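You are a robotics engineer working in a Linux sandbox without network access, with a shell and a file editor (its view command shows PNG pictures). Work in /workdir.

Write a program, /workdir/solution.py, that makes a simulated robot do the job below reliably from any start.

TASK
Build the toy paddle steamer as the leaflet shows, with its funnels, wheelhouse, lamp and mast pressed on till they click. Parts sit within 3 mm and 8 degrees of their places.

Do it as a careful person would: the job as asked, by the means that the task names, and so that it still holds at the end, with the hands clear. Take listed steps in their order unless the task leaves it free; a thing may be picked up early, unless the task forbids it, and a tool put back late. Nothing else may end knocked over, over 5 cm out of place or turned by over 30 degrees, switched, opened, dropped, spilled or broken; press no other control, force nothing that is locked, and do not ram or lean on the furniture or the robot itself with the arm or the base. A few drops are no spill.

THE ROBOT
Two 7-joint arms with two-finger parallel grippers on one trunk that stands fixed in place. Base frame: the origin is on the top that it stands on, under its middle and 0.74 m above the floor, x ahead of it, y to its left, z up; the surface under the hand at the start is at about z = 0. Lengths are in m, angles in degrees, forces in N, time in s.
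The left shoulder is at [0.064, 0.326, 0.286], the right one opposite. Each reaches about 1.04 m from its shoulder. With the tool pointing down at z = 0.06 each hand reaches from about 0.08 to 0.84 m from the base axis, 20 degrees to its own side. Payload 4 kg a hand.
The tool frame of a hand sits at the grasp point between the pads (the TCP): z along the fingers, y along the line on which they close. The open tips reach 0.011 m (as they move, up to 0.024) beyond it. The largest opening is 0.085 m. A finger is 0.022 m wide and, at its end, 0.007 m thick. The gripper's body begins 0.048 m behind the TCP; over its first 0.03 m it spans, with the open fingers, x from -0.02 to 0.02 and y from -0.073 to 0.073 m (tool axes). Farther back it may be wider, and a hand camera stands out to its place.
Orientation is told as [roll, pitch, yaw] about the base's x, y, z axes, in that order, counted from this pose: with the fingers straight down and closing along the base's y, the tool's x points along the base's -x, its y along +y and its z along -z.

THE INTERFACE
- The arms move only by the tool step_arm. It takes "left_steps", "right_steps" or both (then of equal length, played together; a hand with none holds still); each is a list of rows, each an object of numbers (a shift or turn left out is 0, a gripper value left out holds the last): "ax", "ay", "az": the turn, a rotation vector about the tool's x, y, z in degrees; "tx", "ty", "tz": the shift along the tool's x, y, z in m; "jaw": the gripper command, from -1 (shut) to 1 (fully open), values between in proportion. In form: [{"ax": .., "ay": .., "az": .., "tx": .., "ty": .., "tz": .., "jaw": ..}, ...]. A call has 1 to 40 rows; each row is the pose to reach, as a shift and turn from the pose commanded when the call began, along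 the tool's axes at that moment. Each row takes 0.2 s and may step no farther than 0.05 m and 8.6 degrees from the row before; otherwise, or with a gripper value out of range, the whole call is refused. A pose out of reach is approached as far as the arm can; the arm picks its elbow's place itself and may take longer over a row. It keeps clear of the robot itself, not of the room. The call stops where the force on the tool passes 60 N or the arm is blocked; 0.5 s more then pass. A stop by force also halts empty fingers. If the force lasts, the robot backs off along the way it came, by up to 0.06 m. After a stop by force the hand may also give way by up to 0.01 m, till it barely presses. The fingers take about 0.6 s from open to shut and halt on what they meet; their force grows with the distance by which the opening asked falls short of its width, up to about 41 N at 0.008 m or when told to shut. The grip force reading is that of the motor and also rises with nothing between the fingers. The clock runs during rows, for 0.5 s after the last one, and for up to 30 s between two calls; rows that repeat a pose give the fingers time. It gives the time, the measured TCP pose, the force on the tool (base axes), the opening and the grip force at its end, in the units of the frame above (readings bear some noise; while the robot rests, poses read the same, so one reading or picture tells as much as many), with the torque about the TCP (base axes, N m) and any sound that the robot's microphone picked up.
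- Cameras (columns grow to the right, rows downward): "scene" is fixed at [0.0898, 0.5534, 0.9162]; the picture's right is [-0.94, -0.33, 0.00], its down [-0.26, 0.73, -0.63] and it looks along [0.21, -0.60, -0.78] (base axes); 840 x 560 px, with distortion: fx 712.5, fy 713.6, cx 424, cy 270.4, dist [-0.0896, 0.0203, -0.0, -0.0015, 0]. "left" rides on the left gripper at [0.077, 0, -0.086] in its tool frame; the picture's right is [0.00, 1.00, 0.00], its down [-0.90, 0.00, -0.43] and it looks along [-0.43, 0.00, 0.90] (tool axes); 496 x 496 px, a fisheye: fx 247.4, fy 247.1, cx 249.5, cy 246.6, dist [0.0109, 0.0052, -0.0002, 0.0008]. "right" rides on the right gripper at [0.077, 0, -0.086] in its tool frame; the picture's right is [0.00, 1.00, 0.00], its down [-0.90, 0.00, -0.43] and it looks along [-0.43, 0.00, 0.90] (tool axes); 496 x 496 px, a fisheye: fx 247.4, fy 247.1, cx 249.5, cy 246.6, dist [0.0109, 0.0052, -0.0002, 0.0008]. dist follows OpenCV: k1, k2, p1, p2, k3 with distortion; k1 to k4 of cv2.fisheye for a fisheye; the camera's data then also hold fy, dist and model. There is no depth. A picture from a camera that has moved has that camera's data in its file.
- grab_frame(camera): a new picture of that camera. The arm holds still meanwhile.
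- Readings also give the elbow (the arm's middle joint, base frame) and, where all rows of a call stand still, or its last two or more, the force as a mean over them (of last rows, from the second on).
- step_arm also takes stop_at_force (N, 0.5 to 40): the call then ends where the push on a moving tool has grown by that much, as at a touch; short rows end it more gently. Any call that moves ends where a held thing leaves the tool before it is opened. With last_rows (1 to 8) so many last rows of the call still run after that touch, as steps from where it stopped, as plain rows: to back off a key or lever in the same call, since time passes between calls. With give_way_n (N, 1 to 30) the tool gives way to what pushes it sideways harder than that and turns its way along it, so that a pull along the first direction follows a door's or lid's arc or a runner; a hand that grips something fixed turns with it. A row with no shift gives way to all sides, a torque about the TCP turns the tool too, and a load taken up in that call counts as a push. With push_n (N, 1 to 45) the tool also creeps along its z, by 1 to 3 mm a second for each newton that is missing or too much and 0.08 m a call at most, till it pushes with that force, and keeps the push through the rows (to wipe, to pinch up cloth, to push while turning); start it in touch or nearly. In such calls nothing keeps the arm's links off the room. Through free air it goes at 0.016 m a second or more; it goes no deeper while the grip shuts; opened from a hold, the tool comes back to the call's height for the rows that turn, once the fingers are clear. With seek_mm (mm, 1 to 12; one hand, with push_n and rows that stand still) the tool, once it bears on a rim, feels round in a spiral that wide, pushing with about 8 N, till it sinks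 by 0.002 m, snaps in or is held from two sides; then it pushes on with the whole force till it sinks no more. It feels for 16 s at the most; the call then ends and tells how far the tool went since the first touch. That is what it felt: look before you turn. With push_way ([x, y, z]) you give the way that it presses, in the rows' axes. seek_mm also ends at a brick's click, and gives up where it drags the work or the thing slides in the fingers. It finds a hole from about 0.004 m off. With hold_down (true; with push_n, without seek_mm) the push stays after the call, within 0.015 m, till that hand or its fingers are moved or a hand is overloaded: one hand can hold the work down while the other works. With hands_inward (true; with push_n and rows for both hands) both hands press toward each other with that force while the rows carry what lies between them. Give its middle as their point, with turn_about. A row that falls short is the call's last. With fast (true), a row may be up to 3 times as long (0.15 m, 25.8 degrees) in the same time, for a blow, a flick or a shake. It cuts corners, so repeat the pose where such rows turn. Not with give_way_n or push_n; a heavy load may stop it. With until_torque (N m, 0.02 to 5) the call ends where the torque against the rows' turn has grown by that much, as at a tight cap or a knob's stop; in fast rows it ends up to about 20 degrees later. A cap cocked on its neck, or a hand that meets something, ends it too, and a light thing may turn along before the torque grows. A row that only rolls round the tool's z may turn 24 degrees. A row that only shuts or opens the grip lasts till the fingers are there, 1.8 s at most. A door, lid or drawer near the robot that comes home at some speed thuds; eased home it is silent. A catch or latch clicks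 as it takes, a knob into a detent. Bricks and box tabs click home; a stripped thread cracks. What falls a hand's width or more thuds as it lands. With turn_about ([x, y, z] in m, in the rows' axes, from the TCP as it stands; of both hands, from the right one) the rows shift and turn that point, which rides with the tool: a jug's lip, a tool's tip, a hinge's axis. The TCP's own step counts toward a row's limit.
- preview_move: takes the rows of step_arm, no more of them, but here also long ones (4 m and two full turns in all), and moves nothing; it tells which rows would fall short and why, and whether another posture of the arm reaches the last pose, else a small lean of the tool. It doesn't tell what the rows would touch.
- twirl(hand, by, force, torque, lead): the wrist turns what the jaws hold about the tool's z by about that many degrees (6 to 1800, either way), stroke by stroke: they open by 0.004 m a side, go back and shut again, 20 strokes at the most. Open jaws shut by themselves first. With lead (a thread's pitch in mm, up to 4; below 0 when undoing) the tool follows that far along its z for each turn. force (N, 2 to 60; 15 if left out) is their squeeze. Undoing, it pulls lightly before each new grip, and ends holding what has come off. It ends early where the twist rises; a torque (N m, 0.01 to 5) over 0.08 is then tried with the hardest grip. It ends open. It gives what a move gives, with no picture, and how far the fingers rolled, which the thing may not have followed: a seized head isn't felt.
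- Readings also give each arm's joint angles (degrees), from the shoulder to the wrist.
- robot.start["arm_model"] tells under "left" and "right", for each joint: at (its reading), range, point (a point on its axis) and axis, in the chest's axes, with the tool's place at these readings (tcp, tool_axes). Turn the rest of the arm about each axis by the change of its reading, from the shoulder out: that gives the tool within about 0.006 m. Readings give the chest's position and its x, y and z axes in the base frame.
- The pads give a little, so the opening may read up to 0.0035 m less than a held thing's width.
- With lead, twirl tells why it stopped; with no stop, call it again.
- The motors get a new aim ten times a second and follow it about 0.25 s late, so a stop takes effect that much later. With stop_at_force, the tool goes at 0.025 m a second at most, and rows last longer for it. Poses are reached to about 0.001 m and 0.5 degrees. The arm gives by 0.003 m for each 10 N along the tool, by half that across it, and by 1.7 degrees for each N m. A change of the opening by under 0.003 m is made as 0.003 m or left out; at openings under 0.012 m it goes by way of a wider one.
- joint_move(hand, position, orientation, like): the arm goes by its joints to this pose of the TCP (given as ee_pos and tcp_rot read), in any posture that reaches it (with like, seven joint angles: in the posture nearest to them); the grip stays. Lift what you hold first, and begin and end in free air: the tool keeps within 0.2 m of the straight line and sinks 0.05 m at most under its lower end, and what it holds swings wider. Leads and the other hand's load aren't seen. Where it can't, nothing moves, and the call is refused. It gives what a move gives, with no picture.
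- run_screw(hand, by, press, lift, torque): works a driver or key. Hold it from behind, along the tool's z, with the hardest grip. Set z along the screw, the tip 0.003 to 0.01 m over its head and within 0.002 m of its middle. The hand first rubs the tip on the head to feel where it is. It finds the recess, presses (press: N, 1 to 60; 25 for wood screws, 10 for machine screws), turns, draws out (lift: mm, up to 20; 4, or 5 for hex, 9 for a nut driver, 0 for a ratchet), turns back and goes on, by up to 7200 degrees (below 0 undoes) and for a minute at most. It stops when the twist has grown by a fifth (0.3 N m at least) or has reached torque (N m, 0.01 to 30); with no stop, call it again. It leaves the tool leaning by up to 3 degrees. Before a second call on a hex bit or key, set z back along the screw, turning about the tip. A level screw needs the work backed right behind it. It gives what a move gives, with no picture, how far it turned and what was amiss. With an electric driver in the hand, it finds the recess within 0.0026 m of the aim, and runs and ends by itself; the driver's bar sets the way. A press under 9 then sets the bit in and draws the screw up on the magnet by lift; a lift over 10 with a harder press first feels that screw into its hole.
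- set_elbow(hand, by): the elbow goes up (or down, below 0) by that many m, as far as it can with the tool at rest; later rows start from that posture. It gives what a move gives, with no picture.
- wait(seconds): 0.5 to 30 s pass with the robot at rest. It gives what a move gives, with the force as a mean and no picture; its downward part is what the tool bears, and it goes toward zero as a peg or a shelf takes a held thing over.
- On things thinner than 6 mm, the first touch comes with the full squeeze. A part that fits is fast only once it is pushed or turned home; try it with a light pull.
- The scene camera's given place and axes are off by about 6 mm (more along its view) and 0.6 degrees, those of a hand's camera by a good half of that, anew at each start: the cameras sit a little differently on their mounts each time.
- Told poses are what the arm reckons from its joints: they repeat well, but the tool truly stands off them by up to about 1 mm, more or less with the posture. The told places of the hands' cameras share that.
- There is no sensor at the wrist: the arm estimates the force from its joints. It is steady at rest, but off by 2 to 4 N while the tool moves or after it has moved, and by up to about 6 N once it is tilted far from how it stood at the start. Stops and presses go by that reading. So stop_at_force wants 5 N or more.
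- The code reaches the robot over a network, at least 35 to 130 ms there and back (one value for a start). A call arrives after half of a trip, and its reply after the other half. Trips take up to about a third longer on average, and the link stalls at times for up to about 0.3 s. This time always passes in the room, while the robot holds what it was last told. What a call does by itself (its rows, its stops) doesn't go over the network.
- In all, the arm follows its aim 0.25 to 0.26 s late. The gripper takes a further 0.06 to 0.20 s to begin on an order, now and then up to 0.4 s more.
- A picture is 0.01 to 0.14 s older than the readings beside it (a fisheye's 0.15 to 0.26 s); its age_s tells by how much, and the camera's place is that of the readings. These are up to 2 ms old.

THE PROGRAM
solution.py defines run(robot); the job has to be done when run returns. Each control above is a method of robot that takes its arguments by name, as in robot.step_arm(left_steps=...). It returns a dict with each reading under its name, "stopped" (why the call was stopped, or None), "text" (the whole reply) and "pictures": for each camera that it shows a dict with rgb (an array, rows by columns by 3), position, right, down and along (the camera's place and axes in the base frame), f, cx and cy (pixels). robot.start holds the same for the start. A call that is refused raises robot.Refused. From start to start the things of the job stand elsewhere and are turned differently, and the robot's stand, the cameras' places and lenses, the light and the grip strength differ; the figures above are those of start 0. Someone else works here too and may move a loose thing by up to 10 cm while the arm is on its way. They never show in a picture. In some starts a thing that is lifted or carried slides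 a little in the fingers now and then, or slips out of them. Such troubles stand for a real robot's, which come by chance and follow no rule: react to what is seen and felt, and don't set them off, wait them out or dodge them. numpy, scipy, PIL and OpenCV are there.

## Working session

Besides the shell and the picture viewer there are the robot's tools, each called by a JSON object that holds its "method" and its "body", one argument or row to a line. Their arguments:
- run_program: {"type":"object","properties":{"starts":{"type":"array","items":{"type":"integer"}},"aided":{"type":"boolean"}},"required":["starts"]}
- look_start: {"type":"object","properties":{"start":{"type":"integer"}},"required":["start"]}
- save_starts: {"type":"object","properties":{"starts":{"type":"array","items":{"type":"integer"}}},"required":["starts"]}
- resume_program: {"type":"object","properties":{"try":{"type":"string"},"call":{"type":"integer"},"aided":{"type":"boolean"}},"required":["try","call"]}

Start 0 reads:
clock: 0.0
left_ee_pos: [0.4575, 0.2944, 0.3448]
left_tcp_rot: [-0.1, -0.1, 0.1]
left_wrist_force: [0.0, 0.0, 0.0]
left_ft_torque: [0.0, 0.0, 0.0]
left_gripper_width: 0.0853
left_grip_force: 0.1
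left_joint angles: [133.0, -44.6, 76.8, 87.5, 44.1, 100.9, 129.2]
left_elbow: [0.266, 0.536, 0.5901]
right_ee_pos: [0.4483, -0.103, 0.3156]
right_tcp_rot: [0.1, 0.1, -0.1]
right_wrist_force: [0.0, 0.0, 0.0]
right_ft_torque: [0.0, 0.0, 0.0]
right_gripper_width: 0.0853
right_grip_force: 0.1
right_joint angles: [11.1, 22.1, -28.5, 80.2, 10.4, 80.3, 140.3]
right_elbow: [0.2139, -0.306, 0.677]
chest position: [0.0, -0.0002, 0.2857]
chest axes: [[1.0, 0.0, 0.0], [0.0, 1.0, 0.0], [0.0, 0.0, 1.0]]
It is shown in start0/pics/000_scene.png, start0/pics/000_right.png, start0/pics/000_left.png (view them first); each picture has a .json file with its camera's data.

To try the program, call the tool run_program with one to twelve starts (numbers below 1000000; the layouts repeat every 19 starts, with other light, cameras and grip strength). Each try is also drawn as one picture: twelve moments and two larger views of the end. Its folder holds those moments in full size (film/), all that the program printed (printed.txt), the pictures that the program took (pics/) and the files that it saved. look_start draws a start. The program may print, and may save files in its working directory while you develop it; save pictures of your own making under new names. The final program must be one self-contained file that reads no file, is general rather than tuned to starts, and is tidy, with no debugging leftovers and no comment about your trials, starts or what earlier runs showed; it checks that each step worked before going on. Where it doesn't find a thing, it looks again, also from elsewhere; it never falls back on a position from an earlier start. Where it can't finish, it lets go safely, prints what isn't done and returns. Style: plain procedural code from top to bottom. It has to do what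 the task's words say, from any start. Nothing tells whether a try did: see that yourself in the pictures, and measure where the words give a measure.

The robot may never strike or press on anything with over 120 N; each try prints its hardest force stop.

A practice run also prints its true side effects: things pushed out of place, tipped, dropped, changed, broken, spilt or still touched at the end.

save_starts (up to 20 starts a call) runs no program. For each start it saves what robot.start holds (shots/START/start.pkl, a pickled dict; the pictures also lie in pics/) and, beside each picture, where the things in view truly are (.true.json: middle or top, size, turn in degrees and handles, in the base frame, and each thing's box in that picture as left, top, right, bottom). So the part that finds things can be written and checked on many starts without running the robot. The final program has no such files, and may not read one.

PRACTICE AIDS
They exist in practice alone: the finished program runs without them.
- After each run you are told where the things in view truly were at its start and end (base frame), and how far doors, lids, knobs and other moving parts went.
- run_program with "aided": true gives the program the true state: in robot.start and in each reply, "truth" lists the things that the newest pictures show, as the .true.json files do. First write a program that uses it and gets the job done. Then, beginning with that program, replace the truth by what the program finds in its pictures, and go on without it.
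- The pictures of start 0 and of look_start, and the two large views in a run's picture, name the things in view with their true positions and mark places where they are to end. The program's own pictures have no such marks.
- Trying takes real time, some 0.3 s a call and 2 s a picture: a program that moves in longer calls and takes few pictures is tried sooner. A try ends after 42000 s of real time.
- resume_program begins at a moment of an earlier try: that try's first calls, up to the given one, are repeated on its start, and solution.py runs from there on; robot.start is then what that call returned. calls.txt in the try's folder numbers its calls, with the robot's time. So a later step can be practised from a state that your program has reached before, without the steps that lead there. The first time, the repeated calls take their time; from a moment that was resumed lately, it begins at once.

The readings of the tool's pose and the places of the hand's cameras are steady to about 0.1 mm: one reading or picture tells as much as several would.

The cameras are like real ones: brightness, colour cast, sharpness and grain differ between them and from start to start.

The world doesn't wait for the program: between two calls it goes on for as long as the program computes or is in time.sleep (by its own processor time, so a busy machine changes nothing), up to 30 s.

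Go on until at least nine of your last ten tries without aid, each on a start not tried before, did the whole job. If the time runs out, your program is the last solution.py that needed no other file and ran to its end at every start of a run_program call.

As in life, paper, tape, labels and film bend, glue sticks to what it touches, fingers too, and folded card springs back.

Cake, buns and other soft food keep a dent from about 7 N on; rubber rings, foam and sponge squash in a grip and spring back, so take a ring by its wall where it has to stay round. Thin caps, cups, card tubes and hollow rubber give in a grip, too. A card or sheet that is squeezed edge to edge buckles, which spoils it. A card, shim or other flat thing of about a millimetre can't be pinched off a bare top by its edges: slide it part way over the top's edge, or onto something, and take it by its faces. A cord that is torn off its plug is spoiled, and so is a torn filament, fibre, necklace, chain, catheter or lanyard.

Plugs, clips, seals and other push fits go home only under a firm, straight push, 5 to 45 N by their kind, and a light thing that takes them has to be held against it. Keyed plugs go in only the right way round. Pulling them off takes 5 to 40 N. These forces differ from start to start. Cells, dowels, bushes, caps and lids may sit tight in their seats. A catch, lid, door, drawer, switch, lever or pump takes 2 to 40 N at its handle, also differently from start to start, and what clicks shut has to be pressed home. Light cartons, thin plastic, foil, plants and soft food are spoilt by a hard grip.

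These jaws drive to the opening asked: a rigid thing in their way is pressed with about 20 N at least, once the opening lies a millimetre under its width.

```bash
cd /workdir && ls -laR . | head -50 && cat start0/pics/*.json; nproc; free -g; python3 -c "import cv2, scipy, numpy; print(cv2.__version__, scipy.__version__, numpy.__version__)"; pip list 2>/dev/null
```

```text
.:
total 16
drwxr-xr-x  4 agent agent 4096 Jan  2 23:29 .
drwxr-xr-x 22 root  root  4096 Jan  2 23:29 ..
drwxr-xr-x  2 agent agent 4096 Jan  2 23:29 pics
drwxr-xr-x  3 agent agent 4096 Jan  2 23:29 start0

./pics:
total 8
drwxr-xr-x 2 agent agent 4096 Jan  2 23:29 .
drwxr-xr-x 4 agent agent 4096 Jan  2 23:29 ..

./start0:
total 12
drwxr-xr-x 3 agent agent 4096 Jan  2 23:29 .
drwxr-xr-x 4 agent agent 4096 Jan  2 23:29 ..
drwxr-xr-x 2 agent agent 4096 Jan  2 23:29 pics

./start0/pics:
total 1408
drwxr-xr-x 2 agent agent   4096 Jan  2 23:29 .
drwxr-xr-x 3 agent agent   4096 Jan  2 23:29 ..
-rw-r--r-- 1 agent agent    273 Jan  1  1970 000_left.json
-rw-r--r-- 1 agent agent 375018 Jan  1  1970 000_left.png
-rw-r--r-- 1 agent agent    274 Jan  1  1970 000_right.json
-rw-r--r-- 1 agent agent 352472 Jan  1  1970 000_right.png
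-rw-r--r-- 1 agent agent    276 Jan  1  1970 000_scene.json
-rw-r--r-- 1 agent agent 685352 Jan  1  1970 000_scene.png
{"position": [0.3827, 0.2938, 0.4303], "right": [-0.0019, 1.0, -0.0028], "down": [0.9018, 0.0029, 0.4323], "along": [0.4323, -0.0017, -0.9018], "f": 247.4, "cx": 249.5, "cy": 246.6, "fy": 247.1, "dist": [0.0109, 0.0052, -0.0002, 0.0008], "model": "fisheye", "age_s": 0.256}{"position": [0.3735, -0.1024, 0.4013], "right": [0.0021, 1.0, -0.0005], "down": [0.9029, -0.0017, 0.4297], "along": [0.4297, -0.0014, -0.9029], "f": 247.4, "cx": 249.5, "cy": 246.6, "fy": 247.1, "dist": [0.0109, 0.0052, -0.0002, 0.0008], "model": "fisheye", "age_s": 0.175}{"position": [0.0898, 0.5534, 0.9162], "right": [-0.9435, -0.3313, 0.0], "down": [-0.2568, 0.7314, -0.6318], "along": [0.2093, -0.5961, -0.7751], "f": 712.5, "cx": 424.0, "cy": 270.4, "fy": 713.6, "dist": [-0.0896, 0.0203, -0.0, -0.0015, 0], "model": "radial", "age_s": 0.048}2
               total        used        free      shared  buff/cache   available
Mem:               3           0           3           0           0           3
Swap:              0           0           0
4.12.0 1.16.1 2.3.5
```

View /workdir/start0/pics/000_scene.png

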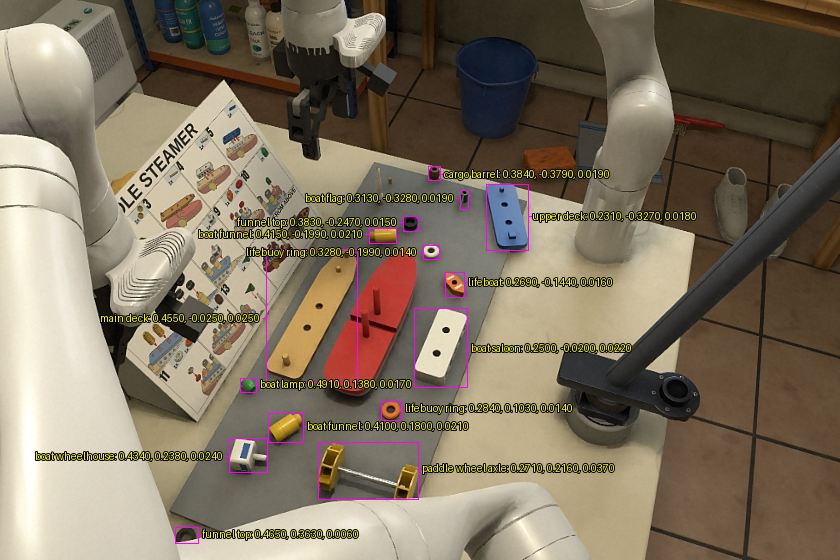

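View /workdir/start0/pics/000_right.png

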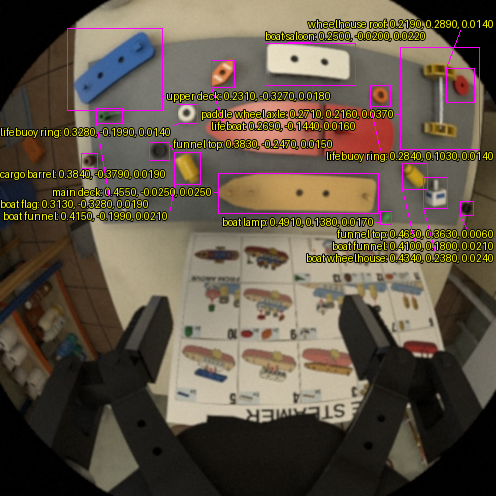

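View /workdir/start0/pics/000_left.png

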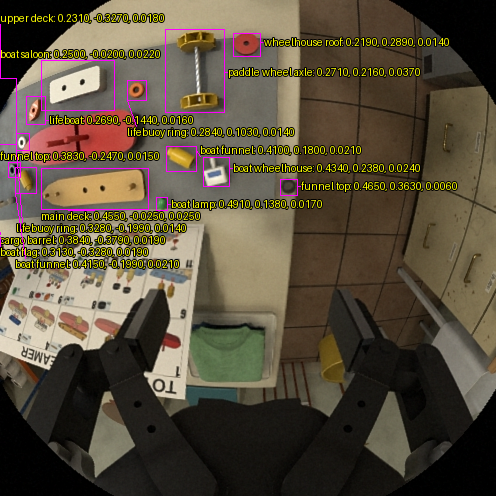

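{"method": "save_starts", "body": {
  "starts": [0,1,2,3,4,5,6,7,8,9,10,11,12,13,14,15,16,17,18]
}}

```text
shots/0: start.pkl, pics/000_scene.true.json, pics/000_right.true.json, pics/000_left.true.json
shots/1: start.pkl, pics/000_scene.true.json, pics/000_right.true.json, pics/000_left.true.json
shots/2: start.pkl, pics/000_scene.true.json, pics/000_right.true.json, pics/000_left.true.json
shots/3: start.pkl, pics/000_scene.true.json, pics/000_right.true.json, pics/000_left.true.json
shots/4: start.pkl, pics/000_scene.true.json, pics/000_right.true.json, pics/000_left.true.json
shots/5: start.pkl, pics/000_scene.true.json, pics/000_right.true.json, pics/000_left.true.json
shots/6: start.pkl, pics/000_scene.true.json, pics/000_right.true.json, pics/000_left.true.json
shots/7: start.pkl, pics/000_scene.true.json, pics/000_right.true.json, pics/000_left.true.json
shots/8: start.pkl, pics/000_scene.true.json, pics/000_right.true.json, pics/000_left.true.json
shots/9: start.pkl, pics/000_scene.true.json, pics/000_right.true.json, pics/000_left.true.json
shots/10: start.pkl, pics/000_scene.true.json, pics/000_right.true.json, pics/000_left.true.json
shots/11: start.pkl, pics/000_scene.true.json, pics/000_right.true.json, pics/000_left.true.json
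shots/12: start.pkl, pics/000_scene.true.json, pics/000_right.true.json, pics/000_left.true.json
shots/13: start.pkl, pics/000_scene.true.json, pics/000_right.true.json, pics/000_left.true.json
shots/14: start.pkl, pics/000_scene.true.json, pics/000_right.true.json, pics/000_left.true.json
shots/15: start.pkl, pics/000_scene.true.json, pics/000_right.true.json, pics/000_left.true.json
shots/16: start.pkl, pics/000_scene.true.json, pics/000_right.true.json, pics/000_left.true.json
shots/17: start.pkl, pics/000_scene.true.json, pics/000_right.true.json, pics/000_left.true.json
shots/18: start.pkl, pics/000_scene.true.json, pics/000_right.true.json, pics/000_left.true.json
```

{"method": "look_start", "body": {
  "start": 1
}}

```text
clock: 0.0
left_ee_pos: [0.4047, 0.2182, 0.332]
left_tcp_rot: [0.0, 0.0, 0.0]
left_wrist_force: [0.0, 0.0, 0.0]
left_ft_torque: [0.0, 0.0, 0.0]
left_gripper_width: 0.0851
left_grip_force: 0.1
left_joint angles: [-13.3, 10.2, -37.2, 92.9, 6.3, 79.0, 155.3]
left_elbow: [0.127, 0.353, 0.701]
right_ee_pos: [0.3649, -0.0907, 0.3622]
right_tcp_rot: [0.0, 0.0, 0.0]
right_wrist_force: [0.0, 0.0, 0.0]
right_ft_torque: [0.0, 0.0, 0.0]
right_gripper_width: 0.0851
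right_grip_force: 0.1
right_joint angles: [22.5, 11.2, -19.4, 84.4, 3.7, 85.0, 138.2]
right_elbow: [0.1361, -0.3052, 0.6989]
chest position: [-0.0001, 0.0001, 0.2859]
chest axes: [[1.0, 0.0, 0.0], [0.0, 1.0, 0.0], [0.0, 0.0, 1.0]]
pictures: runs/002_start1/pics/000_scene.png, runs/002_start1/pics/000_right.png, runs/002_start1/pics/000_left.png
```

```bash
cd /workdir && ls shots/0/pics; cat shots/0/pics/000_scene.true.json; echo; python3 -c "
import pickle
d=pickle.load(open('shots/0/start.pkl','rb'))
for k,v in d.items():
    if k=='pictures':
        for c,p in v.items(): print(c,{a:(b.shape if hasattr(b,'shape') else b) for a,b in p.items()})
    else: print(k,v)
"; python3 -c "
import pkgutil
print([m.name for m in pkgutil.iter_modules() if 'site-packages' in str(m.module_finder) or 'dist-packages' in str(m.module_finder)])"; which gcc g++ cc; python3 --version
```

```text
000_left.json
000_left.png
000_left.true.json
000_right.json
000_right.png
000_right.true.json
000_scene.json
000_scene.png
000_scene.true.json
{"time_s": 0.0, "things": [{"name": "paddle wheel axle", "centre": [0.271, 0.216, 0.037], "size": [0.055, 0.12, 0.055], "yaw": 93.0, "tilt": 0, "foot_top_z": [0.009, 0.064], "box": [318, 442, 418, 499]}, {"name": "main deck", "centre": [0.455, -0.025, 0.025], "size": [0.258, 0.058, 0.032], "yaw": -90.0, "tilt": 0, "foot_top_z": [0.009, 0.041], "box": [266, 249, 357, 382]}, {"name": "boat saloon", "centre": [0.25, -0.02, 0.022], "size": [0.12, 0.046, 0.026], "yaw": -90.0, "tilt": 0, "foot_top_z": [0.009, 0.035], "box": [414, 308, 467, 387]}, {"name": "upper deck", "centre": [0.231, -0.327, 0.018], "size": [0.152, 0.054, 0.017], "yaw": 115.0, "tilt": 0, "foot_top_z": [0.009, 0.026], "box": [486, 184, 528, 250]}, {"name": "funnel top", "centre": [0.465, 0.363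, 0.006], "size": [0.026, 0.025, 0.012], "yaw": 30.0, "tilt": 0, "foot_top_z": [0.0, 0.012], "box": [175, 527, 198, 543]}, {"name": "funnel top", "centre": [0.383, -0.247, 0.015], "size": [0.026, 0.025, 0.012], "yaw": -78.0, "tilt": 0, "foot_top_z": [0.009, 0.021], "box": [403, 216, 418, 231]}, {"name": "wheelhouse roof", "centre": [0.219, 0.289, 0.014], "size": [0.04, 0.04, 0.009], "yaw": -124.0, "tilt": 0, "foot_top_z": [0.009, 0.018]}, {"name": "lifeboat", "centre": [0.269, -0.144, 0.016], "size": [0.022, 0.05, 0.013], "yaw": 53.0, "tilt": 0, "foot_top_z": [0.009, 0.022], "box": [445, 272, 464, 297]}, {"name": "lifebuoy ring", "centre": [0.284, 0.103, 0.014], "size": [0.028, 0.026, 0.009], "yaw": 102.0, "tilt": 0, "foot_top_z": [0.009, 0.018], "box": [381, 401, 401, 420]}, {"name": "lifebuoy ring", "centre": [0.328, -0.199, 0.014], "size": [0.028, 0.026, 0.009], "yaw": -55.0, "tilt": 0, "foot_top_z": [0.009, 0.018], "box": [423, 245, 439, 259]}, {"name": "cargo barrel", "centre": [0.384, -0.379, 0.019], "size": [0.021, 0.021, 0.02], "yaw": 125.0, "tilt": 0, "foot_top_z": [0.009, 0.029], "box": [428, 166, 440, 180]}, {"name": "boat flag", "centre": [0.313, -0.328, 0.019], "size": [0.039, 0.014, 0.02], "yaw": -86.0, "tilt": 0, "foot_top_z": [0.009, 0.029], "box": [460, 190, 468, 209]}, {"name": "boat funnel", "centre": [0.41, 0.18, 0.021], "size": [0.024, 0.023, 0.045], "yaw": -31.0, "tilt": 90, "foot_top_z": [0.009, 0.032], "box": [268, 413, 303, 442]}, {"name": "boat funnel", "centre": [0.415, -0.199, 0.021], "size": [0.024, 0.023, 0.045], "yaw": 114.0, "tilt": 90, "foot_top_z": [0.009, 0.032], "box": [369, 228, 396, 243]}, {"name": "boat wheelhouse", "centre": [0.434, 0.238, 0.024], "size": [0.03, 0.034, 0.044], "yaw": -168.0, "tilt": 90, "foot_top_z": [0.009, 0.039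], "box": [229, 438, 267, 472]}, {"name": "boat lamp", "centre": [0.491, 0.138, 0.017], "size": [0.016, 0.016, 0.02], "yaw": 159.0, "tilt": 90, "foot_top_z": [0.009, 0.025], "box": [240, 378, 256, 392]}]}
stopped None
text clock: 0.0
left_ee_pos: [0.4575, 0.2944, 0.3448]
left_tcp_rot: [-0.1, -0.1, 0.1]
left_wrist_force: [0.0, 0.0, 0.0]
left_ft_torque: [0.0, 0.0, 0.0]
left_gripper_width: 0.0853
left_grip_force: 0.1
left_joint angles: [133.0, -44.6, 76.8, 87.5, 44.1, 100.9, 129.2]
left_elbow: [0.266, 0.536, 0.5901]
right_ee_pos: [0.4483, -0.103, 0.3156]
right_tcp_rot: [0.1, 0.1, -0.1]
right_wrist_force: [0.0, 0.0, 0.0]
right_ft_torque: [0.0, 0.0, 0.0]
right_gripper_width: 0.0853
right_grip_force: 0.1
right_joint angles: [11.1, 22.1, -28.5, 80.2, 10.4, 80.3, 140.3]
right_elbow: [0.2139, -0.306, 0.677]
chest position: [0.0, -0.0002, 0.2857]
chest axes: [[1.0, 0.0, 0.0], [0.0, 1.0, 0.0], [0.0, 0.0, 1.0]]
clock 0.0
left_ee_pos [0.4575, 0.2944, 0.3448]
left_tcp_rot [-0.1, -0.1, 0.1]
left_wrist_force [0.0, 0.0, 0.0]
left_ft_torque [0.0, 0.0, 0.0]
left_gripper_width 0.0853
left_grip_force 0.1
left_joint angles [133.0, -44.6, 76.8, 87.5, 44.1, 100.9, 129.2]
left_elbow [0.266, 0.536, 0.5901]
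right_ee_pos [0.4483, -0.103, 0.3156]
right_tcp_rot [0.1, 0.1, -0.1]
right_wrist_force [0.0, 0.0, 0.0]
right_ft_torque [0.0, 0.0, 0.0]
right_gripper_width 0.0853
right_grip_force 0.1
right_joint angles [11.1, 22.1, -28.5, 80.2, 10.4, 80.3, 140.3]
right_elbow [0.2139, -0.306, 0.677]
chest position [0.0, -0.0002, 0.2857]
chest axes [[1.0, 0.0, 0.0], [0.0, 1.0, 0.0], [0.0, 0.0, 1.0]]
scene {'position': (3,), 'right': (3,), 'down': (3,), 'along': (3,), 'f': 712.5, 'cx': 424.0, 'cy': 270.4, 'fy': 713.6, 'dist': (5,), 'model': 'radial', 'age_s': 0.048, 'rgb': (560, 840, 3)}
right {'position': (3,), 'right': (3,), 'down': (3,), 'along': (3,), 'f': 247.4, 'cx': 249.5, 'cy': 246.6, 'fy': 247.1, 'dist': (4,), 'model': 'fisheye', 'age_s': 0.175, 'rgb': (496, 496, 3)}
left {'position': (3,), 'right': (3,), 'down': (3,), 'along': (3,), 'f': 247.4, 'cx': 249.5, 'cy': 246.6, 'fy': 247.1, 'dist': (4,), 'model': 'fisheye', 'age_s': 0.256, 'rgb': (496, 496, 3)}
arm_model {'left': {'at': [132.99, -44.56, 76.85, 87.48, 44.14, 100.9, 129.23], 'range': [[-175.0, 175.0], [-126.0, 126.0], [-175.0, 175.0], [2.0, 145.0], [-175.0, 175.0], [-117.0, 117.0], [-175.0, 175.0]], 'point': [[0.06, 0.33, -0.1283], [0.0639, 0.3263, 0.0], [0.1692, 0.43, 0.1499], [0.2658, 0.5357, 0.3042], [0.3914, 0.3752, 0.3483], [0.4572, 0.2947, 0.3685], [0.4573, 0.2944, 0.2011]], 'axis': [[0.0, 0.0, -1.0], [0.7315, -0.6818, 0.0], [0.4784, 0.5133, 0.7125], [0.6395, 0.3524, -0.6833], [0.6222, -0.7593, 0.1908], [0.7734, 0.6339, 0.0005], [0.0015, -0.0011, -1.0]], 'slides': [False, False, False, False, False, False, False], 'tcp': [0.4575, 0.2942, 0.059], 'tool_axes': [[-1.0, -0.0019, -0.0015], [-0.0019, 1.0, -0.0011], [0.0015, -0.0011, -1.0]]}, 'right': {'at': [11.07, 22.12, -28.53, 80.18, 10.4, 80.35, 140.31], 'range': [[-175.0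, 175.0], [-126.0, 126.0], [-175.0, 175.0], [2.0, 145.0], [-175.0, 175.0], [-117.0, 117.0], [-175.0, 175.0]], 'point': [[0.06, -0.33, -0.1283], [0.061, -0.3353, 0.0], [0.14, -0.3263, 0.1949], [0.2139, -0.3061, 0.391], [0.3684, -0.1703, 0.3571], [0.4487, -0.1036, 0.3393], [0.4484, -0.1032, 0.1719]], 'axis': [[0.0, 0.0, 1.0], [-0.1921, 0.9814, 0.0], [-0.3695, -0.0723, -0.9264], [-0.603, 0.7772, 0.1798], [-0.7597, -0.6282, 0.168], [-0.637, 0.7708, 0.002], [0.0015, -0.0013, 1.0]], 'slides': [False, False, False, False, False, False, False], 'tcp': [0.4482, -0.103, 0.0298], 'tool_axes': [[-1.0, 0.002, 0.0015], [0.002, 1.0, 0.0013], [-0.0015, 0.0013, -1.0]]}}
['OpenGL', 'PIL', 'absl', 'etils', 'fsspec', 'glfw', 'importlib_resources', 'mujoco', 'numpy', 'scipy', 'typing_extensions', 'zipp']
Python 3.13.15which: no gcc in (/usr/local/sbin:/usr/local/bin:/usr/sbin:/usr/bin:/sbin:/bin)
which: no g++ in (/usr/local/sbin:/usr/local/bin:/usr/sbin:/usr/bin:/sbin:/bin)
which: no cc in (/usr/local/sbin:/usr/local/bin:/usr/sbin:/usr/bin:/sbin:/bin)
```

View /workdir/runs/002_start1/pics/000_scene.png

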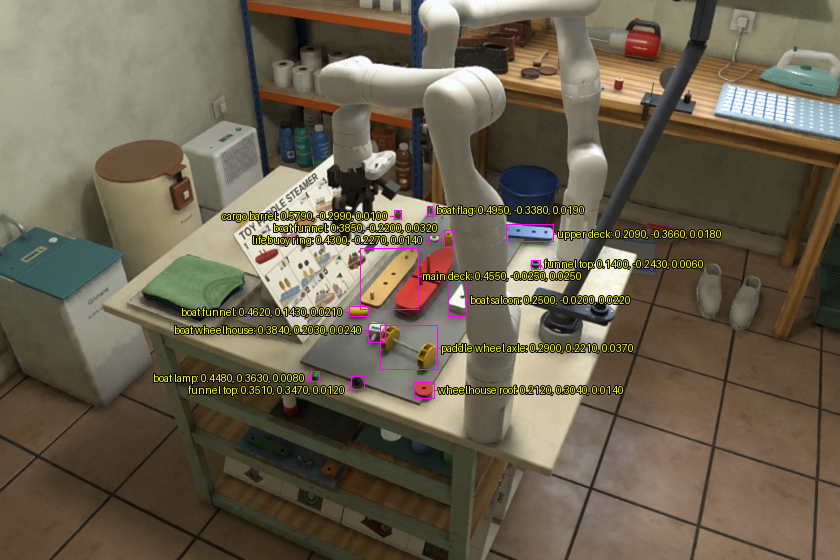

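```bash
cd /workdir && cat > tab.py <<'E'
import json,glob,collections
T=collections.defaultdict(list)
for s in range(19):
    seen=set()
    for c in ['scene','left','right']:
        d=json.load(open(f'shots/{s}/pics/000_{c}.true.json'))
        for t in d['things']:
            k=(t['name'],tuple(t['centre']))
            if k in seen: continue
            seen.add(k); T[t['name']].append((s,t))
for n,l in T.items():
    print(n,l[0][1]['size'],len(l), set(k for s,t in l for k in t)-{'name','centre','size','yaw','tilt','foot_top_z','box'}, set(tuple(t['size']) for s,t in l))
    print('  '+' | '.join(f"{s}:{t['centre'][0]*1e3:.0f},{t['centre'][1]*1e3:.0f},{t['centre'][2]*1e3:.0f} y{t['yaw']:.0f} t{t['tilt']}" for s,t in l))
E
python3 tab.py; python3 -c "
from PIL import Image
W=Image.new('RGB',(4*496,3*496))
for i,s in enumerate([1,2,3,4,5,6]):
    W.paste(Image.open(f'shots/{s}/pics/000_right.png'),((i%2)*992,(i//2)*496))
    W.paste(Image.open(f'shots/{s}/pics/000_left.png'),((i%2)*992+496,(i//2)*496))
W.save('pics/m1.png')
"
```

```text
paddle wheel axle [0.055, 0.12, 0.055] 19 set() {(0.055, 0.12, 0.055)}
  0:271,216,37 y93 t0 | 1:290,221,37 y81 t0 | 2:287,212,37 y105 t0 | 3:182,216,33 y-59 t5 | 4:109,199,28 y-162 t0 | 5:230,195,37 y-90 t0 | 6:410,234,37 y89 t0 | 7:218,177,33 y-81 t5 | 8:201,202,37 y55 t0 | 9:230,195,37 y-90 t0 | 10:276,206,37 y-96 t0 | 11:176,250,37 y-148 t0 | 12:487,304,33 y139 t5 | 13:454,284,37 y-4 t0 | 14:182,188,33 y-27 t5 | 15:200,230,37 y-103 t0 | 16:306,208,37 y85 t0 | 17:160,212,37 y-5 t0 | 18:158,209,33 y-133 t5
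main deck [0.258, 0.058, 0.032] 19 set() {(0.258, 0.058, 0.032)}
  0:455,-25,25 y-90 t0 | 1:455,-25,25 y-90 t0 | 2:405,-25,25 y-90 t0 | 3:455,-25,25 y-90 t0 | 4:455,-25,25 y-90 t0 | 5:405,-25,25 y-90 t0 | 6:405,-25,25 y-90 t0 | 7:455,-25,25 y-90 t0 | 8:405,-25,25 y-90 t0 | 9:405,-25,25 y-90 t0 | 10:405,-25,25 y-90 t0 | 11:407,-48,25 y-84 t0 | 12:405,-25,25 y-90 t0 | 13:405,-25,25 y-90 t0 | 14:455,-25,25 y-90 t0 | 15:405,-25,25 y-90 t0 | 16:405,-25,25 y-90 t0 | 17:405,-25,25 y-90 t0 | 18:405,-25,25 y-90 t0
boat saloon [0.12, 0.046, 0.026] 19 set() {(0.12, 0.046, 0.026)}
  0:250,-20,22 y-90 t0 | 1:250,-20,22 y-90 t0 | 2:200,-20,22 y-90 t0 | 3:250,-20,22 y-90 t0 | 4:250,-20,22 y-90 t0 | 5:216,-28,22 y-103 t0 | 6:201,-53,22 y65 t0 | 7:250,-20,22 y-90 t0 | 8:200,-20,22 y-90 t0 | 9:205,17,22 y102 t0 | 10:228,5,22 y-94 t0 | 11:200,-20,22 y-90 t0 | 12:200,-20,22 y-90 t0 | 13:195,62,22 y-60 t0 | 14:250,-20,22 y-90 t0 | 15:200,-20,22 y-90 t0 | 16:200,-20,22 y-90 t0 | 17:220,-23,22 y98 t0 | 18:200,-20,22 y-90 t0
upper deck [0.152, 0.054, 0.017] 19 set() {(0.152, 0.054, 0.017)}
  0:231,-327,18 y115 t0 | 1:209,-366,18 y17 t0 | 2:196,-345,18 y-145 t0 | 3:259,-330,18 y158 t0 | 4:226,-318,18 y-3 t0 | 5:239,-331,18 y-92 t0 | 6:164,-311,18 y-86 t0 | 7:272,-307,18 y-151 t0 | 8:240,-331,18 y110 t0 | 9:140,-243,16 y-180 t6 | 10:267,-324,18 y146 t0 | 11:225,-282,18 y-174 t0 | 12:183,-216,18 y-172 t0 | 13:202,-316,18 y79 t0 | 14:210,-255,18 y-21 t0 | 15:272,-298,18 y161 t0 | 16:200,-275,18 y-90 t0 | 17:284,-321,18 y-17 t0 | 18:192,-343,18 y49 t0
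funnel top [0.026, 0.025, 0.012] 38 set() {(0.026, 0.025, 0.012)}
  0:465,363,6 y30 t0 | 0:383,-247,15 y-78 t0 | 1:351,347,12 y33 t33 | 1:140,-243,6 y-123 t0 | 2:562,345,6 y47 t0 | 2:310,-384,13 y-7 t42 | 3:362,328,15 y148 t0 | 3:240,-245,15 y-141 t0 | 4:385,197,15 y26 t0 | 4:503,-290,15 y-106 t0 | 5:434,346,12 y-42 t34 | 5:519,-265,6 y-102 t0 | 6:61,239,6 y-137 t0 | 6:270,-375,15 y138 t0 | 7:320,285,15 y43 t0 | 7:640,-313,6 y-173 t0 | 8:523,256,6 y33 t0 | 8:377,-385,13 y128 t37 | 9:521,245,6 y120 t0 | 9:447,-329,15 y-90 t0 | 10:463,278,12 y45 t30 | 10:168,-84,15 y-17 t0 | 11:341,354,6 y44 t0 | 11:148,-362,12 y92 t33 | 12:332,241,15 y114 t0 | 12:461,-364,12 y-106 t32 | 13:159,268,15 y-170 t0 | 13:439,-194,15 y-2 t0 | 14:560,254,6 y128 t0 | 14:413,-294,15 y44 t0 | 15:386,252,15 y4 t0 | 15:573,-289,6 y128 t0 | 16:227,354,6 y170 t0 | 16:312,-294,15 y6 t0 | 17:547,306,6 y164 t0 | 17:447,-349,15 y-52 t0 | 18:447,345,12 y-40 t34 | 18:499,-397,6 y152 t0
wheelhouse roof [0.04, 0.04, 0.009] 19 set() {(0.04, 0.04, 0.009)}
  0:219,289,14 y-124 t0 | 1:212,304,14 y-76 t0 | 2:471,298,9 y73 t15 | 3:398,205,14 y-31 t0 | 4:226,339,14 y-20 t0 | 5:408,250,14 y61 t0 | 6:416,335,14 y-152 t0 | 7:385,347,11 y41 t21 | 8:199,318,14 y147 t0 | 9:224,335,14 y71 t0 | 10:317,346,11 y-171 t21 | 11:469,272,10 y-115 t16 | 12:171,205,14 y-79 t0 | 13:263,319,14 y-7 t0 | 14:284,328,14 y145 t0 | 15:599,274,5 y-130 t0 | 16:186,215,14 y-103 t0 | 17:251,278,14 y80 t0 | 18:216,318,14 y-73 t0
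lifeboat [0.022, 0.05, 0.013] 19 set() {(0.022, 0.05, 0.013)}
  0:269,-144,16 y53 t0 | 1:255,-155,16 y-90 t0 | 2:226,-137,16 y-104 t0 | 3:255,-155,16 y-90 t0 | 4:255,-155,16 y-90 t0 | 5:235,-205,16 y80 t0 | 6:205,-155,16 y-90 t0 | 7:255,-132,16 y-173 t0 | 8:205,-155,16 y-90 t0 | 9:401,-223,16 y49 t0 | 10:205,-155,16 y-90 t0 | 11:206,-180,16 y84 t0 | 12:196,-132,16 y23 t0 | 13:205,-155,16 y-90 t0 | 14:254,-133,16 y-119 t0 | 15:268,-198,16 y88 t0 | 16:205,-155,16 y-90 t0 | 17:205,-155,16 y-90 t0 | 18:199,-227,16 y42 t0
lifebuoy ring [0.028, 0.026, 0.009] 38 set() {(0.028, 0.026, 0.009)}
  0:284,103,14 y102 t0 | 0:328,-199,14 y-55 t0 | 1:246,-113,14 y24 t0 | 1:430,-227,14 y161 t0 | 2:205,110,14 y-90 t0 | 2:296,-195,14 y-82 t0 | 3:284,161,14 y27 t0 | 3:390,-212,14 y73 t0 | 4:293,173,14 y112 t0 | 4:320,-220,14 y-90 t0 | 5:197,80,14 y60 t0 | 5:382,-192,14 y-11 t0 | 6:264,144,14 y-100 t0 | 6:270,-220,14 y-90 t0 | 7:255,110,14 y-90 t0 | 7:340,-213,14 y11 t0 | 8:226,82,14 y118 t0 | 8:237,-212,14 y4 t0 | 9:205,110,14 y-90 t0 | 9:259,-230,14 y-131 t0 | 10:229,100,14 y-6 t0 | 10:326,-206,14 y23 t0 | 11:215,119,14 y-33 t0 | 11:233,-116,14 y-163 t0 | 12:205,110,14 y-90 t0 | 12:388,-212,14 y39 t0 | 13:241,162,14 y-151 t0 | 13:296,-220,14 y-102 t0 | 14:286,79,14 y-52 t0 | 14:320,-220,14 y-90 t0 | 15:328,144,14 y-26 t0 | 15:330,-218,14 y171 t0 | 16:210,86,14 y176 t0 | 16:270,-220,14 y-90 t0 | 17:300,173,14 y-176 t0 | 17:382,-209,14 y149 t0 | 18:205,110,14 y-90 t0 | 18:385,-217,14 y-57 t0
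cargo barrel [0.021, 0.021, 0.02] 19 set() {(0.021, 0.021, 0.02)}
  0:384,-379,19 y125 t0 | 1:579,-299,10 y160 t0 | 2:498,-260,10 y-113 t180 | 3:489,-368,19 y70 t0 | 4:545,-364,10 y-114 t0 | 5:380,-351,19 y-121 t0 | 6:448,-274,19 y-143 t0 | 7:431,-378,19 y-91 t0 | 8:454,-297,19 y136 t0 | 9:174,-119,19 y-93 t0 | 10:569,-255,10 y48 t0 | 11:281,-392,10 y42 t0 | 12:270,-325,19 y-94 t0 | 13:531,-367,10 y17 t0 | 14:365,-390,10 y-22 t0 | 15:178,-110,19 y-146 t0 | 16:96,-239,10 y-71 t0 | 17:498,-269,10 y52 t0 | 18:373,-408,10 y-9 t90
boat flag [0.039, 0.014, 0.02] 19 set() {(0.039, 0.014, 0.02)}
  0:313,-328,19 y-86 t0 | 1:495,-338,19 y-63 t0 | 2:171,-199,19 y-72 t0 | 3:574,-349,10 y-119 t0 | 4:162,-237,10 y27 t0 | 5:379,-400,10 y31 t0 | 6:376,-359,19 y108 t0 | 7:501,-333,19 y101 t0 | 8:508,-287,10 y-7 t0 | 9:339,-403,10 y177 t0 | 10:112,-248,10 y-67 t0 | 11:468,-390,10 y3 t0 | 12:433,-405,10 y-180 t0 | 13:401,-394,10 y-3 t0 | 14:233,-370,19 y85 t0 | 15:115,-269,10 y178 t0 | 16:366,-372,19 y104 t0 | 17:248,-408,10 y15 t0 | 18:514,-284,10 y-2 t0
boat funnel [0.024, 0.023, 0.045] 38 set() {(0.024, 0.023, 0.045)}
  0:410,180,21 y-31 t90 | 0:415,-199,21 y114 t90 | 1:462,143,21 y-63 t90 | 1:385,-220,32 y-90 t0 | 2:379,169,21 y-159 t90 | 2:387,-205,21 y-78 t90 | 3:454,144,21 y-150 t90 | 3:253,-117,21 y1 t90 | 4:413,150,21 y-144 t90 | 4:425,-181,21 y-163 t90 | 5:365,153,21 y-100 t90 | 5:297,-203,21 y62 t90 | 6:405,180,32 y-90 t0 | 6:362,-208,21 y-36 t90 | 7:378,149,21 y-88 t90 | 7:461,-210,21 y102 t90 | 8:355,162,21 y-60 t90 | 8:374,-214,21 y164 t90 | 9:337,146,21 y-92 t90 | 9:346,-198,21 y156 t90 | 10:370,143,21 y-114 t90 | 10:391,-214,21 y163 t90 | 11:403,140,21 y61 t90 | 11:375,-214,21 y-50 t90 | 12:370,136,21 y-76 t90 | 12:300,-209,21 y-117 t90 | 13:326,147,21 y167 t90 | 13:368,-204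,21 y78 t90 | 14:392,187,21 y122 t90 | 14:441,-227,21 y160 t90 | 15:218,70,21 y54 t90 | 15:409,-212,21 y35 t90 | 16:283,138,21 y10 t90 | 16:315,-190,21 y179 t90 | 17:397,151,21 y-2 t90 | 17:335,-220,32 y-90 t0 | 18:328,173,21 y-73 t90 | 18:335,-220,32 y-90 t0
boat wheelhouse [0.03, 0.034, 0.044] 19 set() {(0.03, 0.034, 0.044)}
  0:434,238,24 y-168 t90 | 1:384,203,24 y99 t90 | 2:391,248,24 y-141 t90 | 3:590,245,15 y-16 t90 | 4:342,311,24 y-155 t90 | 5:133,274,19 y-180 t98 | 6:287,364,15 y102 t117 | 7:487,166,24 y108 t90 | 8:335,229,24 y76 t90 | 9:360,247,24 y149 t90 | 10:559,291,15 y-58 t90 | 11:347,210,24 y136 t90 | 12:202,345,24 y96 t90 | 13:355,259,24 y162 t90 | 14:419,297,24 y-144 t90 | 15:175,317,24 y79 t90 | 16:445,255,24 y-2 t90 | 17:341,234,24 y-12 t90 | 18:291,227,24 y-119 t90
boat lamp [0.016, 0.016, 0.02] 19 set() {(0.016, 0.016, 0.02)}
  0:491,138,17 y159 t90 | 1:448,363,8 y23 t90 | 2:265,318,17 y155 t90 | 3:497,285,17 y132 t90 | 4:556,267,8 y-18 t90 | 5:339,369,8 y-153 t90 | 6:247,234,17 y-132 t90 | 7:273,338,17 y-60 t90 | 8:254,355,8 y172 t90 | 9:451,247,17 y62 t90 | 10:440,191,17 y-87 t90 | 11:403,194,17 y91 t90 | 12:448,151,17 y-78 t90 | 13:129,192,8 y106 t90 | 14:210,303,17 y1 t90 | 15:444,230,17 y-136 t90 | 16:485,303,8 y-59 t90 | 17:251,370,8 y-137 t90 | 18:293,377,8 y127 t90
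```

View /workdir/pics/m1.png

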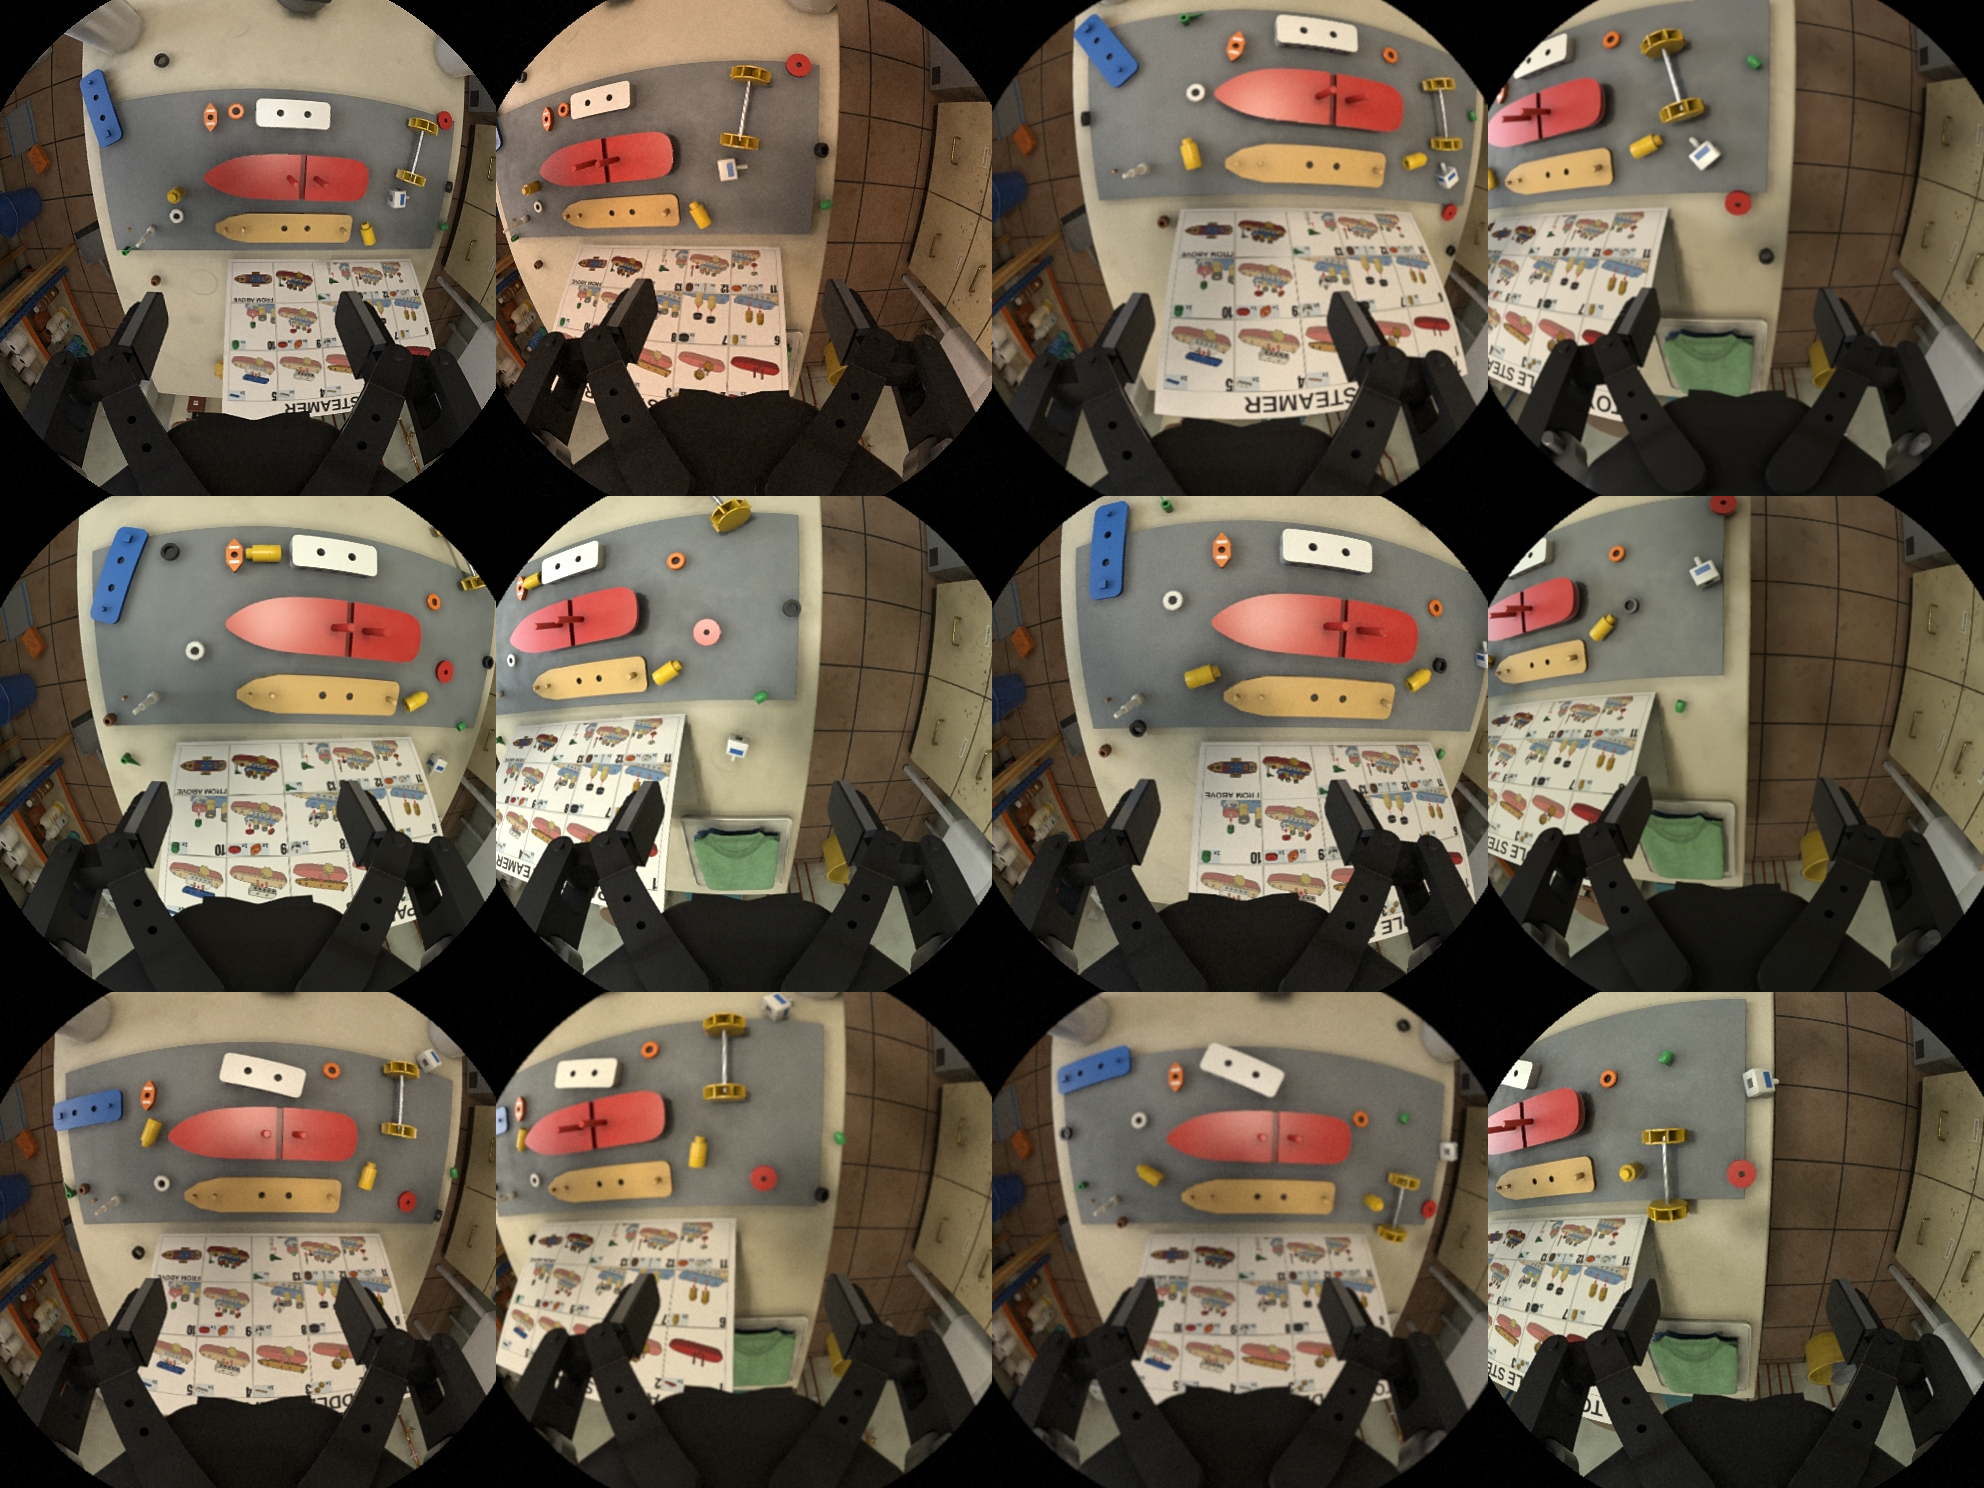

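```bash
mkdir -p /workdir/dev && cd /workdir && cat > dev/base.py <<'E'
import numpy as np, cv2, pickle
from scipy.spatial.transform import Rotation as Rot

DOWN = np.diag([-1.0, 1.0, -1.0])
def rot(axis, deg):
    a=np.asarray(axis,float); return Rot.from_rotvec(a/np.linalg.norm(a)*np.radians(deg)).as_matrix()
X,Y,Z=np.eye(3)
def pose_of(r,h):
    return np.array(r[h+'_ee_pos'],float), Rot.from_euler('xyz',r[h+'_tcp_rot'],degrees=True).as_matrix()@DOWN
def cam_axes(p):
    return np.array([p['right'],p['down'],p['along']],float).T
def project(p,P):
    q=(np.asarray(P,float)-np.asarray(p['position']))@cam_axes(p)
    d=p['dist']
    if p['model']=='fisheye':
        r=np.hypot(q[...,0],q[...,1])+1e-12; t=np.arctan2(r,q[...,2]); t2=t*t
        s=t*(1+t2*(d[0]+t2*(d[1]+t2*(d[2]+t2*d[3]))))/r
        x,y=q[...,0]*s,q[...,1]*s
    else:
        a,b=q[...,0]/q[...,2],q[...,1]/q[...,2]; r2=a*a+b*b
        k=1+r2*(d[0]+r2*(d[1]+r2*d[4]))
        x=a*k+2*d[2]*a*b+d[3]*(r2+2*a*a); y=b*k+d[2]*(r2+2*b*b)+2*d[3]*a*b
    return np.stack([p['f']*x+p['cx'],p['fy']*y+p['cy']],-1)
def rays(p,uv):
    uv=np.asarray(uv,float)
    x=(uv[...,0]-p['cx'])/p['f']; y=(uv[...,1]-p['cy'])/p['fy']; d=p['dist']
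    if p['model']=='fisheye':
        rd=np.hypot(x,y)+1e-12; t=rd.copy()
        for _ in range(8):
            t2=t*t; t=rd/(1+t2*(d[0]+t2*(d[1]+t2*(d[2]+t2*d[3]))))
        q=np.stack([x/rd*np.sin(t),y/rd*np.sin(t),np.cos(t)],-1)
    else:
        K=np.array([[p['f'],0,p['cx']],[0,p['fy'],p['cy']],[0,0,1]])
        u=cv2.undistortPoints(uv.reshape(-1,1,2),K,np.array(d,float)).reshape(uv.shape)
        q=np.concatenate([u,np.ones(u.shape[:-1]+(1,))],-1); q/=np.linalg.norm(q,axis=-1,keepdims=True)
    return q@cam_axes(p).T
def on_plane(p,uv,z):
    d=rays(p,uv); o=np.asarray(p['position'],float)
    return o+d*((z-o[2])/d[...,2])[...,None]
def tri(obs):
    A=np.zeros((3,3));b=np.zeros(3)
    for p,uv in obs:
        d=rays(p,uv);M=np.eye(3)-np.outer(d,d);A+=M;b+=M@np.asarray(p['position'])
    return np.linalg.solve(A,b)
E
python3 - <<'E'
import sys; sys.path.insert(0,'dev')
from base import *
P=pickle.load(open('shots/0/start.pkl','rb'))['pictures']
print(tri([(P['scene'],(197,420)),(P['left'],(205,224))]))
print(tri([(P['scene'],(224,82)),(P['right'],(167,424))]))
print(on_plane(P['right'],(192,233),0))
E
```

```text
[ 5.47234158e-01  2.13146493e-01 -1.81982628e-04]
[ 0.677954   -0.20162696  0.26974155]
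[ 0.53740778 -0.20548239  0.        ]
```

```bash
cd /workdir && cat > dev/mv.py <<'E'

S={}
def init(robot):
    S['robot']=robot; S['last']=robot.start; S['pics']=[]
    S['cmd']={h:pose_of(robot.start,h) for h in ('left','right')}
def rows_to(p0,R0,way,jaw=None,step=0.04,turn=8.0):
    rows=[];p,R=p0,R0
    for q,Q in way:
        rv=Rot.from_matrix(R.T@Q).as_rotvec()
        n=max(1,int(np.ceil(max(np.linalg.norm(q-p)/step,np.degrees(np.linalg.norm(rv))/turn))))
        for i in range(1,n+1):
            pi=p+(q-p)*i/n;Ri=R@Rot.from_rotvec(rv*i/n).as_matrix()
            t=R0.T@(pi-p0);a=Rot.from_matrix(R0.T@Ri).as_rotvec(degrees=True)
            row=dict(zip(('tx','ty','tz','ax','ay','az'),map(float,[*t,*a])))
            if jaw is not None: row['jaw']=jaw
            rows.append(row)
        p,R=q,Q
    return rows
def move(h,p,R,jaw=None,step=0.04,**kw):
    p=np.array(p,float)
    r=S['robot'].step_arm(**{h+'_steps':rows_to(*S['cmd'][h],[(p,R)],jaw,step)},**kw)
    S['last']=r;m=pose_of(r,h)
    print('move',h,np.round(p,4),'err',np.round((m[0]-p)*1e3,1),np.round(Rot.from_matrix(m[1]@R.T).as_rotvec(degrees=True),2),r['stopped'],'F',r[h+'_wrist_force'],'w',r[h+'_gripper_width'],list(r.get('pictures',{})))
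    S['cmd'][h]=m if r['stopped'] else (p,R)
    return r
def snap(c,tag=''):
    r=S['robot'].grab_frame(camera=c);p=dict(r['pictures'][c]);p['tag']=tag;p['cam']=c
    if c!='scene': p['tool']=pose_of(S['last'],c); p['width']=S['last'][c+'_gripper_width']
    p['truth']=r.get('truth')
    S['pics'].append(p);return r
def dump():
    pickle.dump(S['pics'],open('pics.pkl','wb'))
def cam_at(h,c,R,**kw):
    return move(h,np.array(c)-R@np.array([0.077,0,-0.086]),R,**kw)
E
cat > dev/e1.py <<'E'
def run(robot):
    init(robot)
    R=rot(Y,-38)@DOWN
    n=np.array([-0.89,0,0.45])
    for row,f in enumerate([0.74,0.45,0.17]):
        for y in [-0.155,-0.078,0,0.078,0.155][::(1 if row%2==0 else -1)]:
            t=np.array([0.543,y+0.004,0])+f*np.array([0.137,0,0.27])
            r=cam_at('right',t+0.15*n+np.array([.45,0,.89])*0.02,R)
            r2=snap('right',f'leaf{row}')
    print(r['text']);print(r.keys());print(r2['text']);print(r2.keys())
    cam_at('right',[0.35,0,0.3],DOWN)
    snap('right')
    for c in [(0.28,0,0.24),(0.36,-0.1,0.24),(0.36,0.05,0.24),(0.2,-0.3,0.2),(0.33,-0.3,0.25),(0.33,-0.33,0.16)]:
        cam_at('right',c,DOWN);snap('right')
    dump()
E
cat dev/base.py dev/mv.py dev/e1.py > solution.py
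```

```text
(no output)
```

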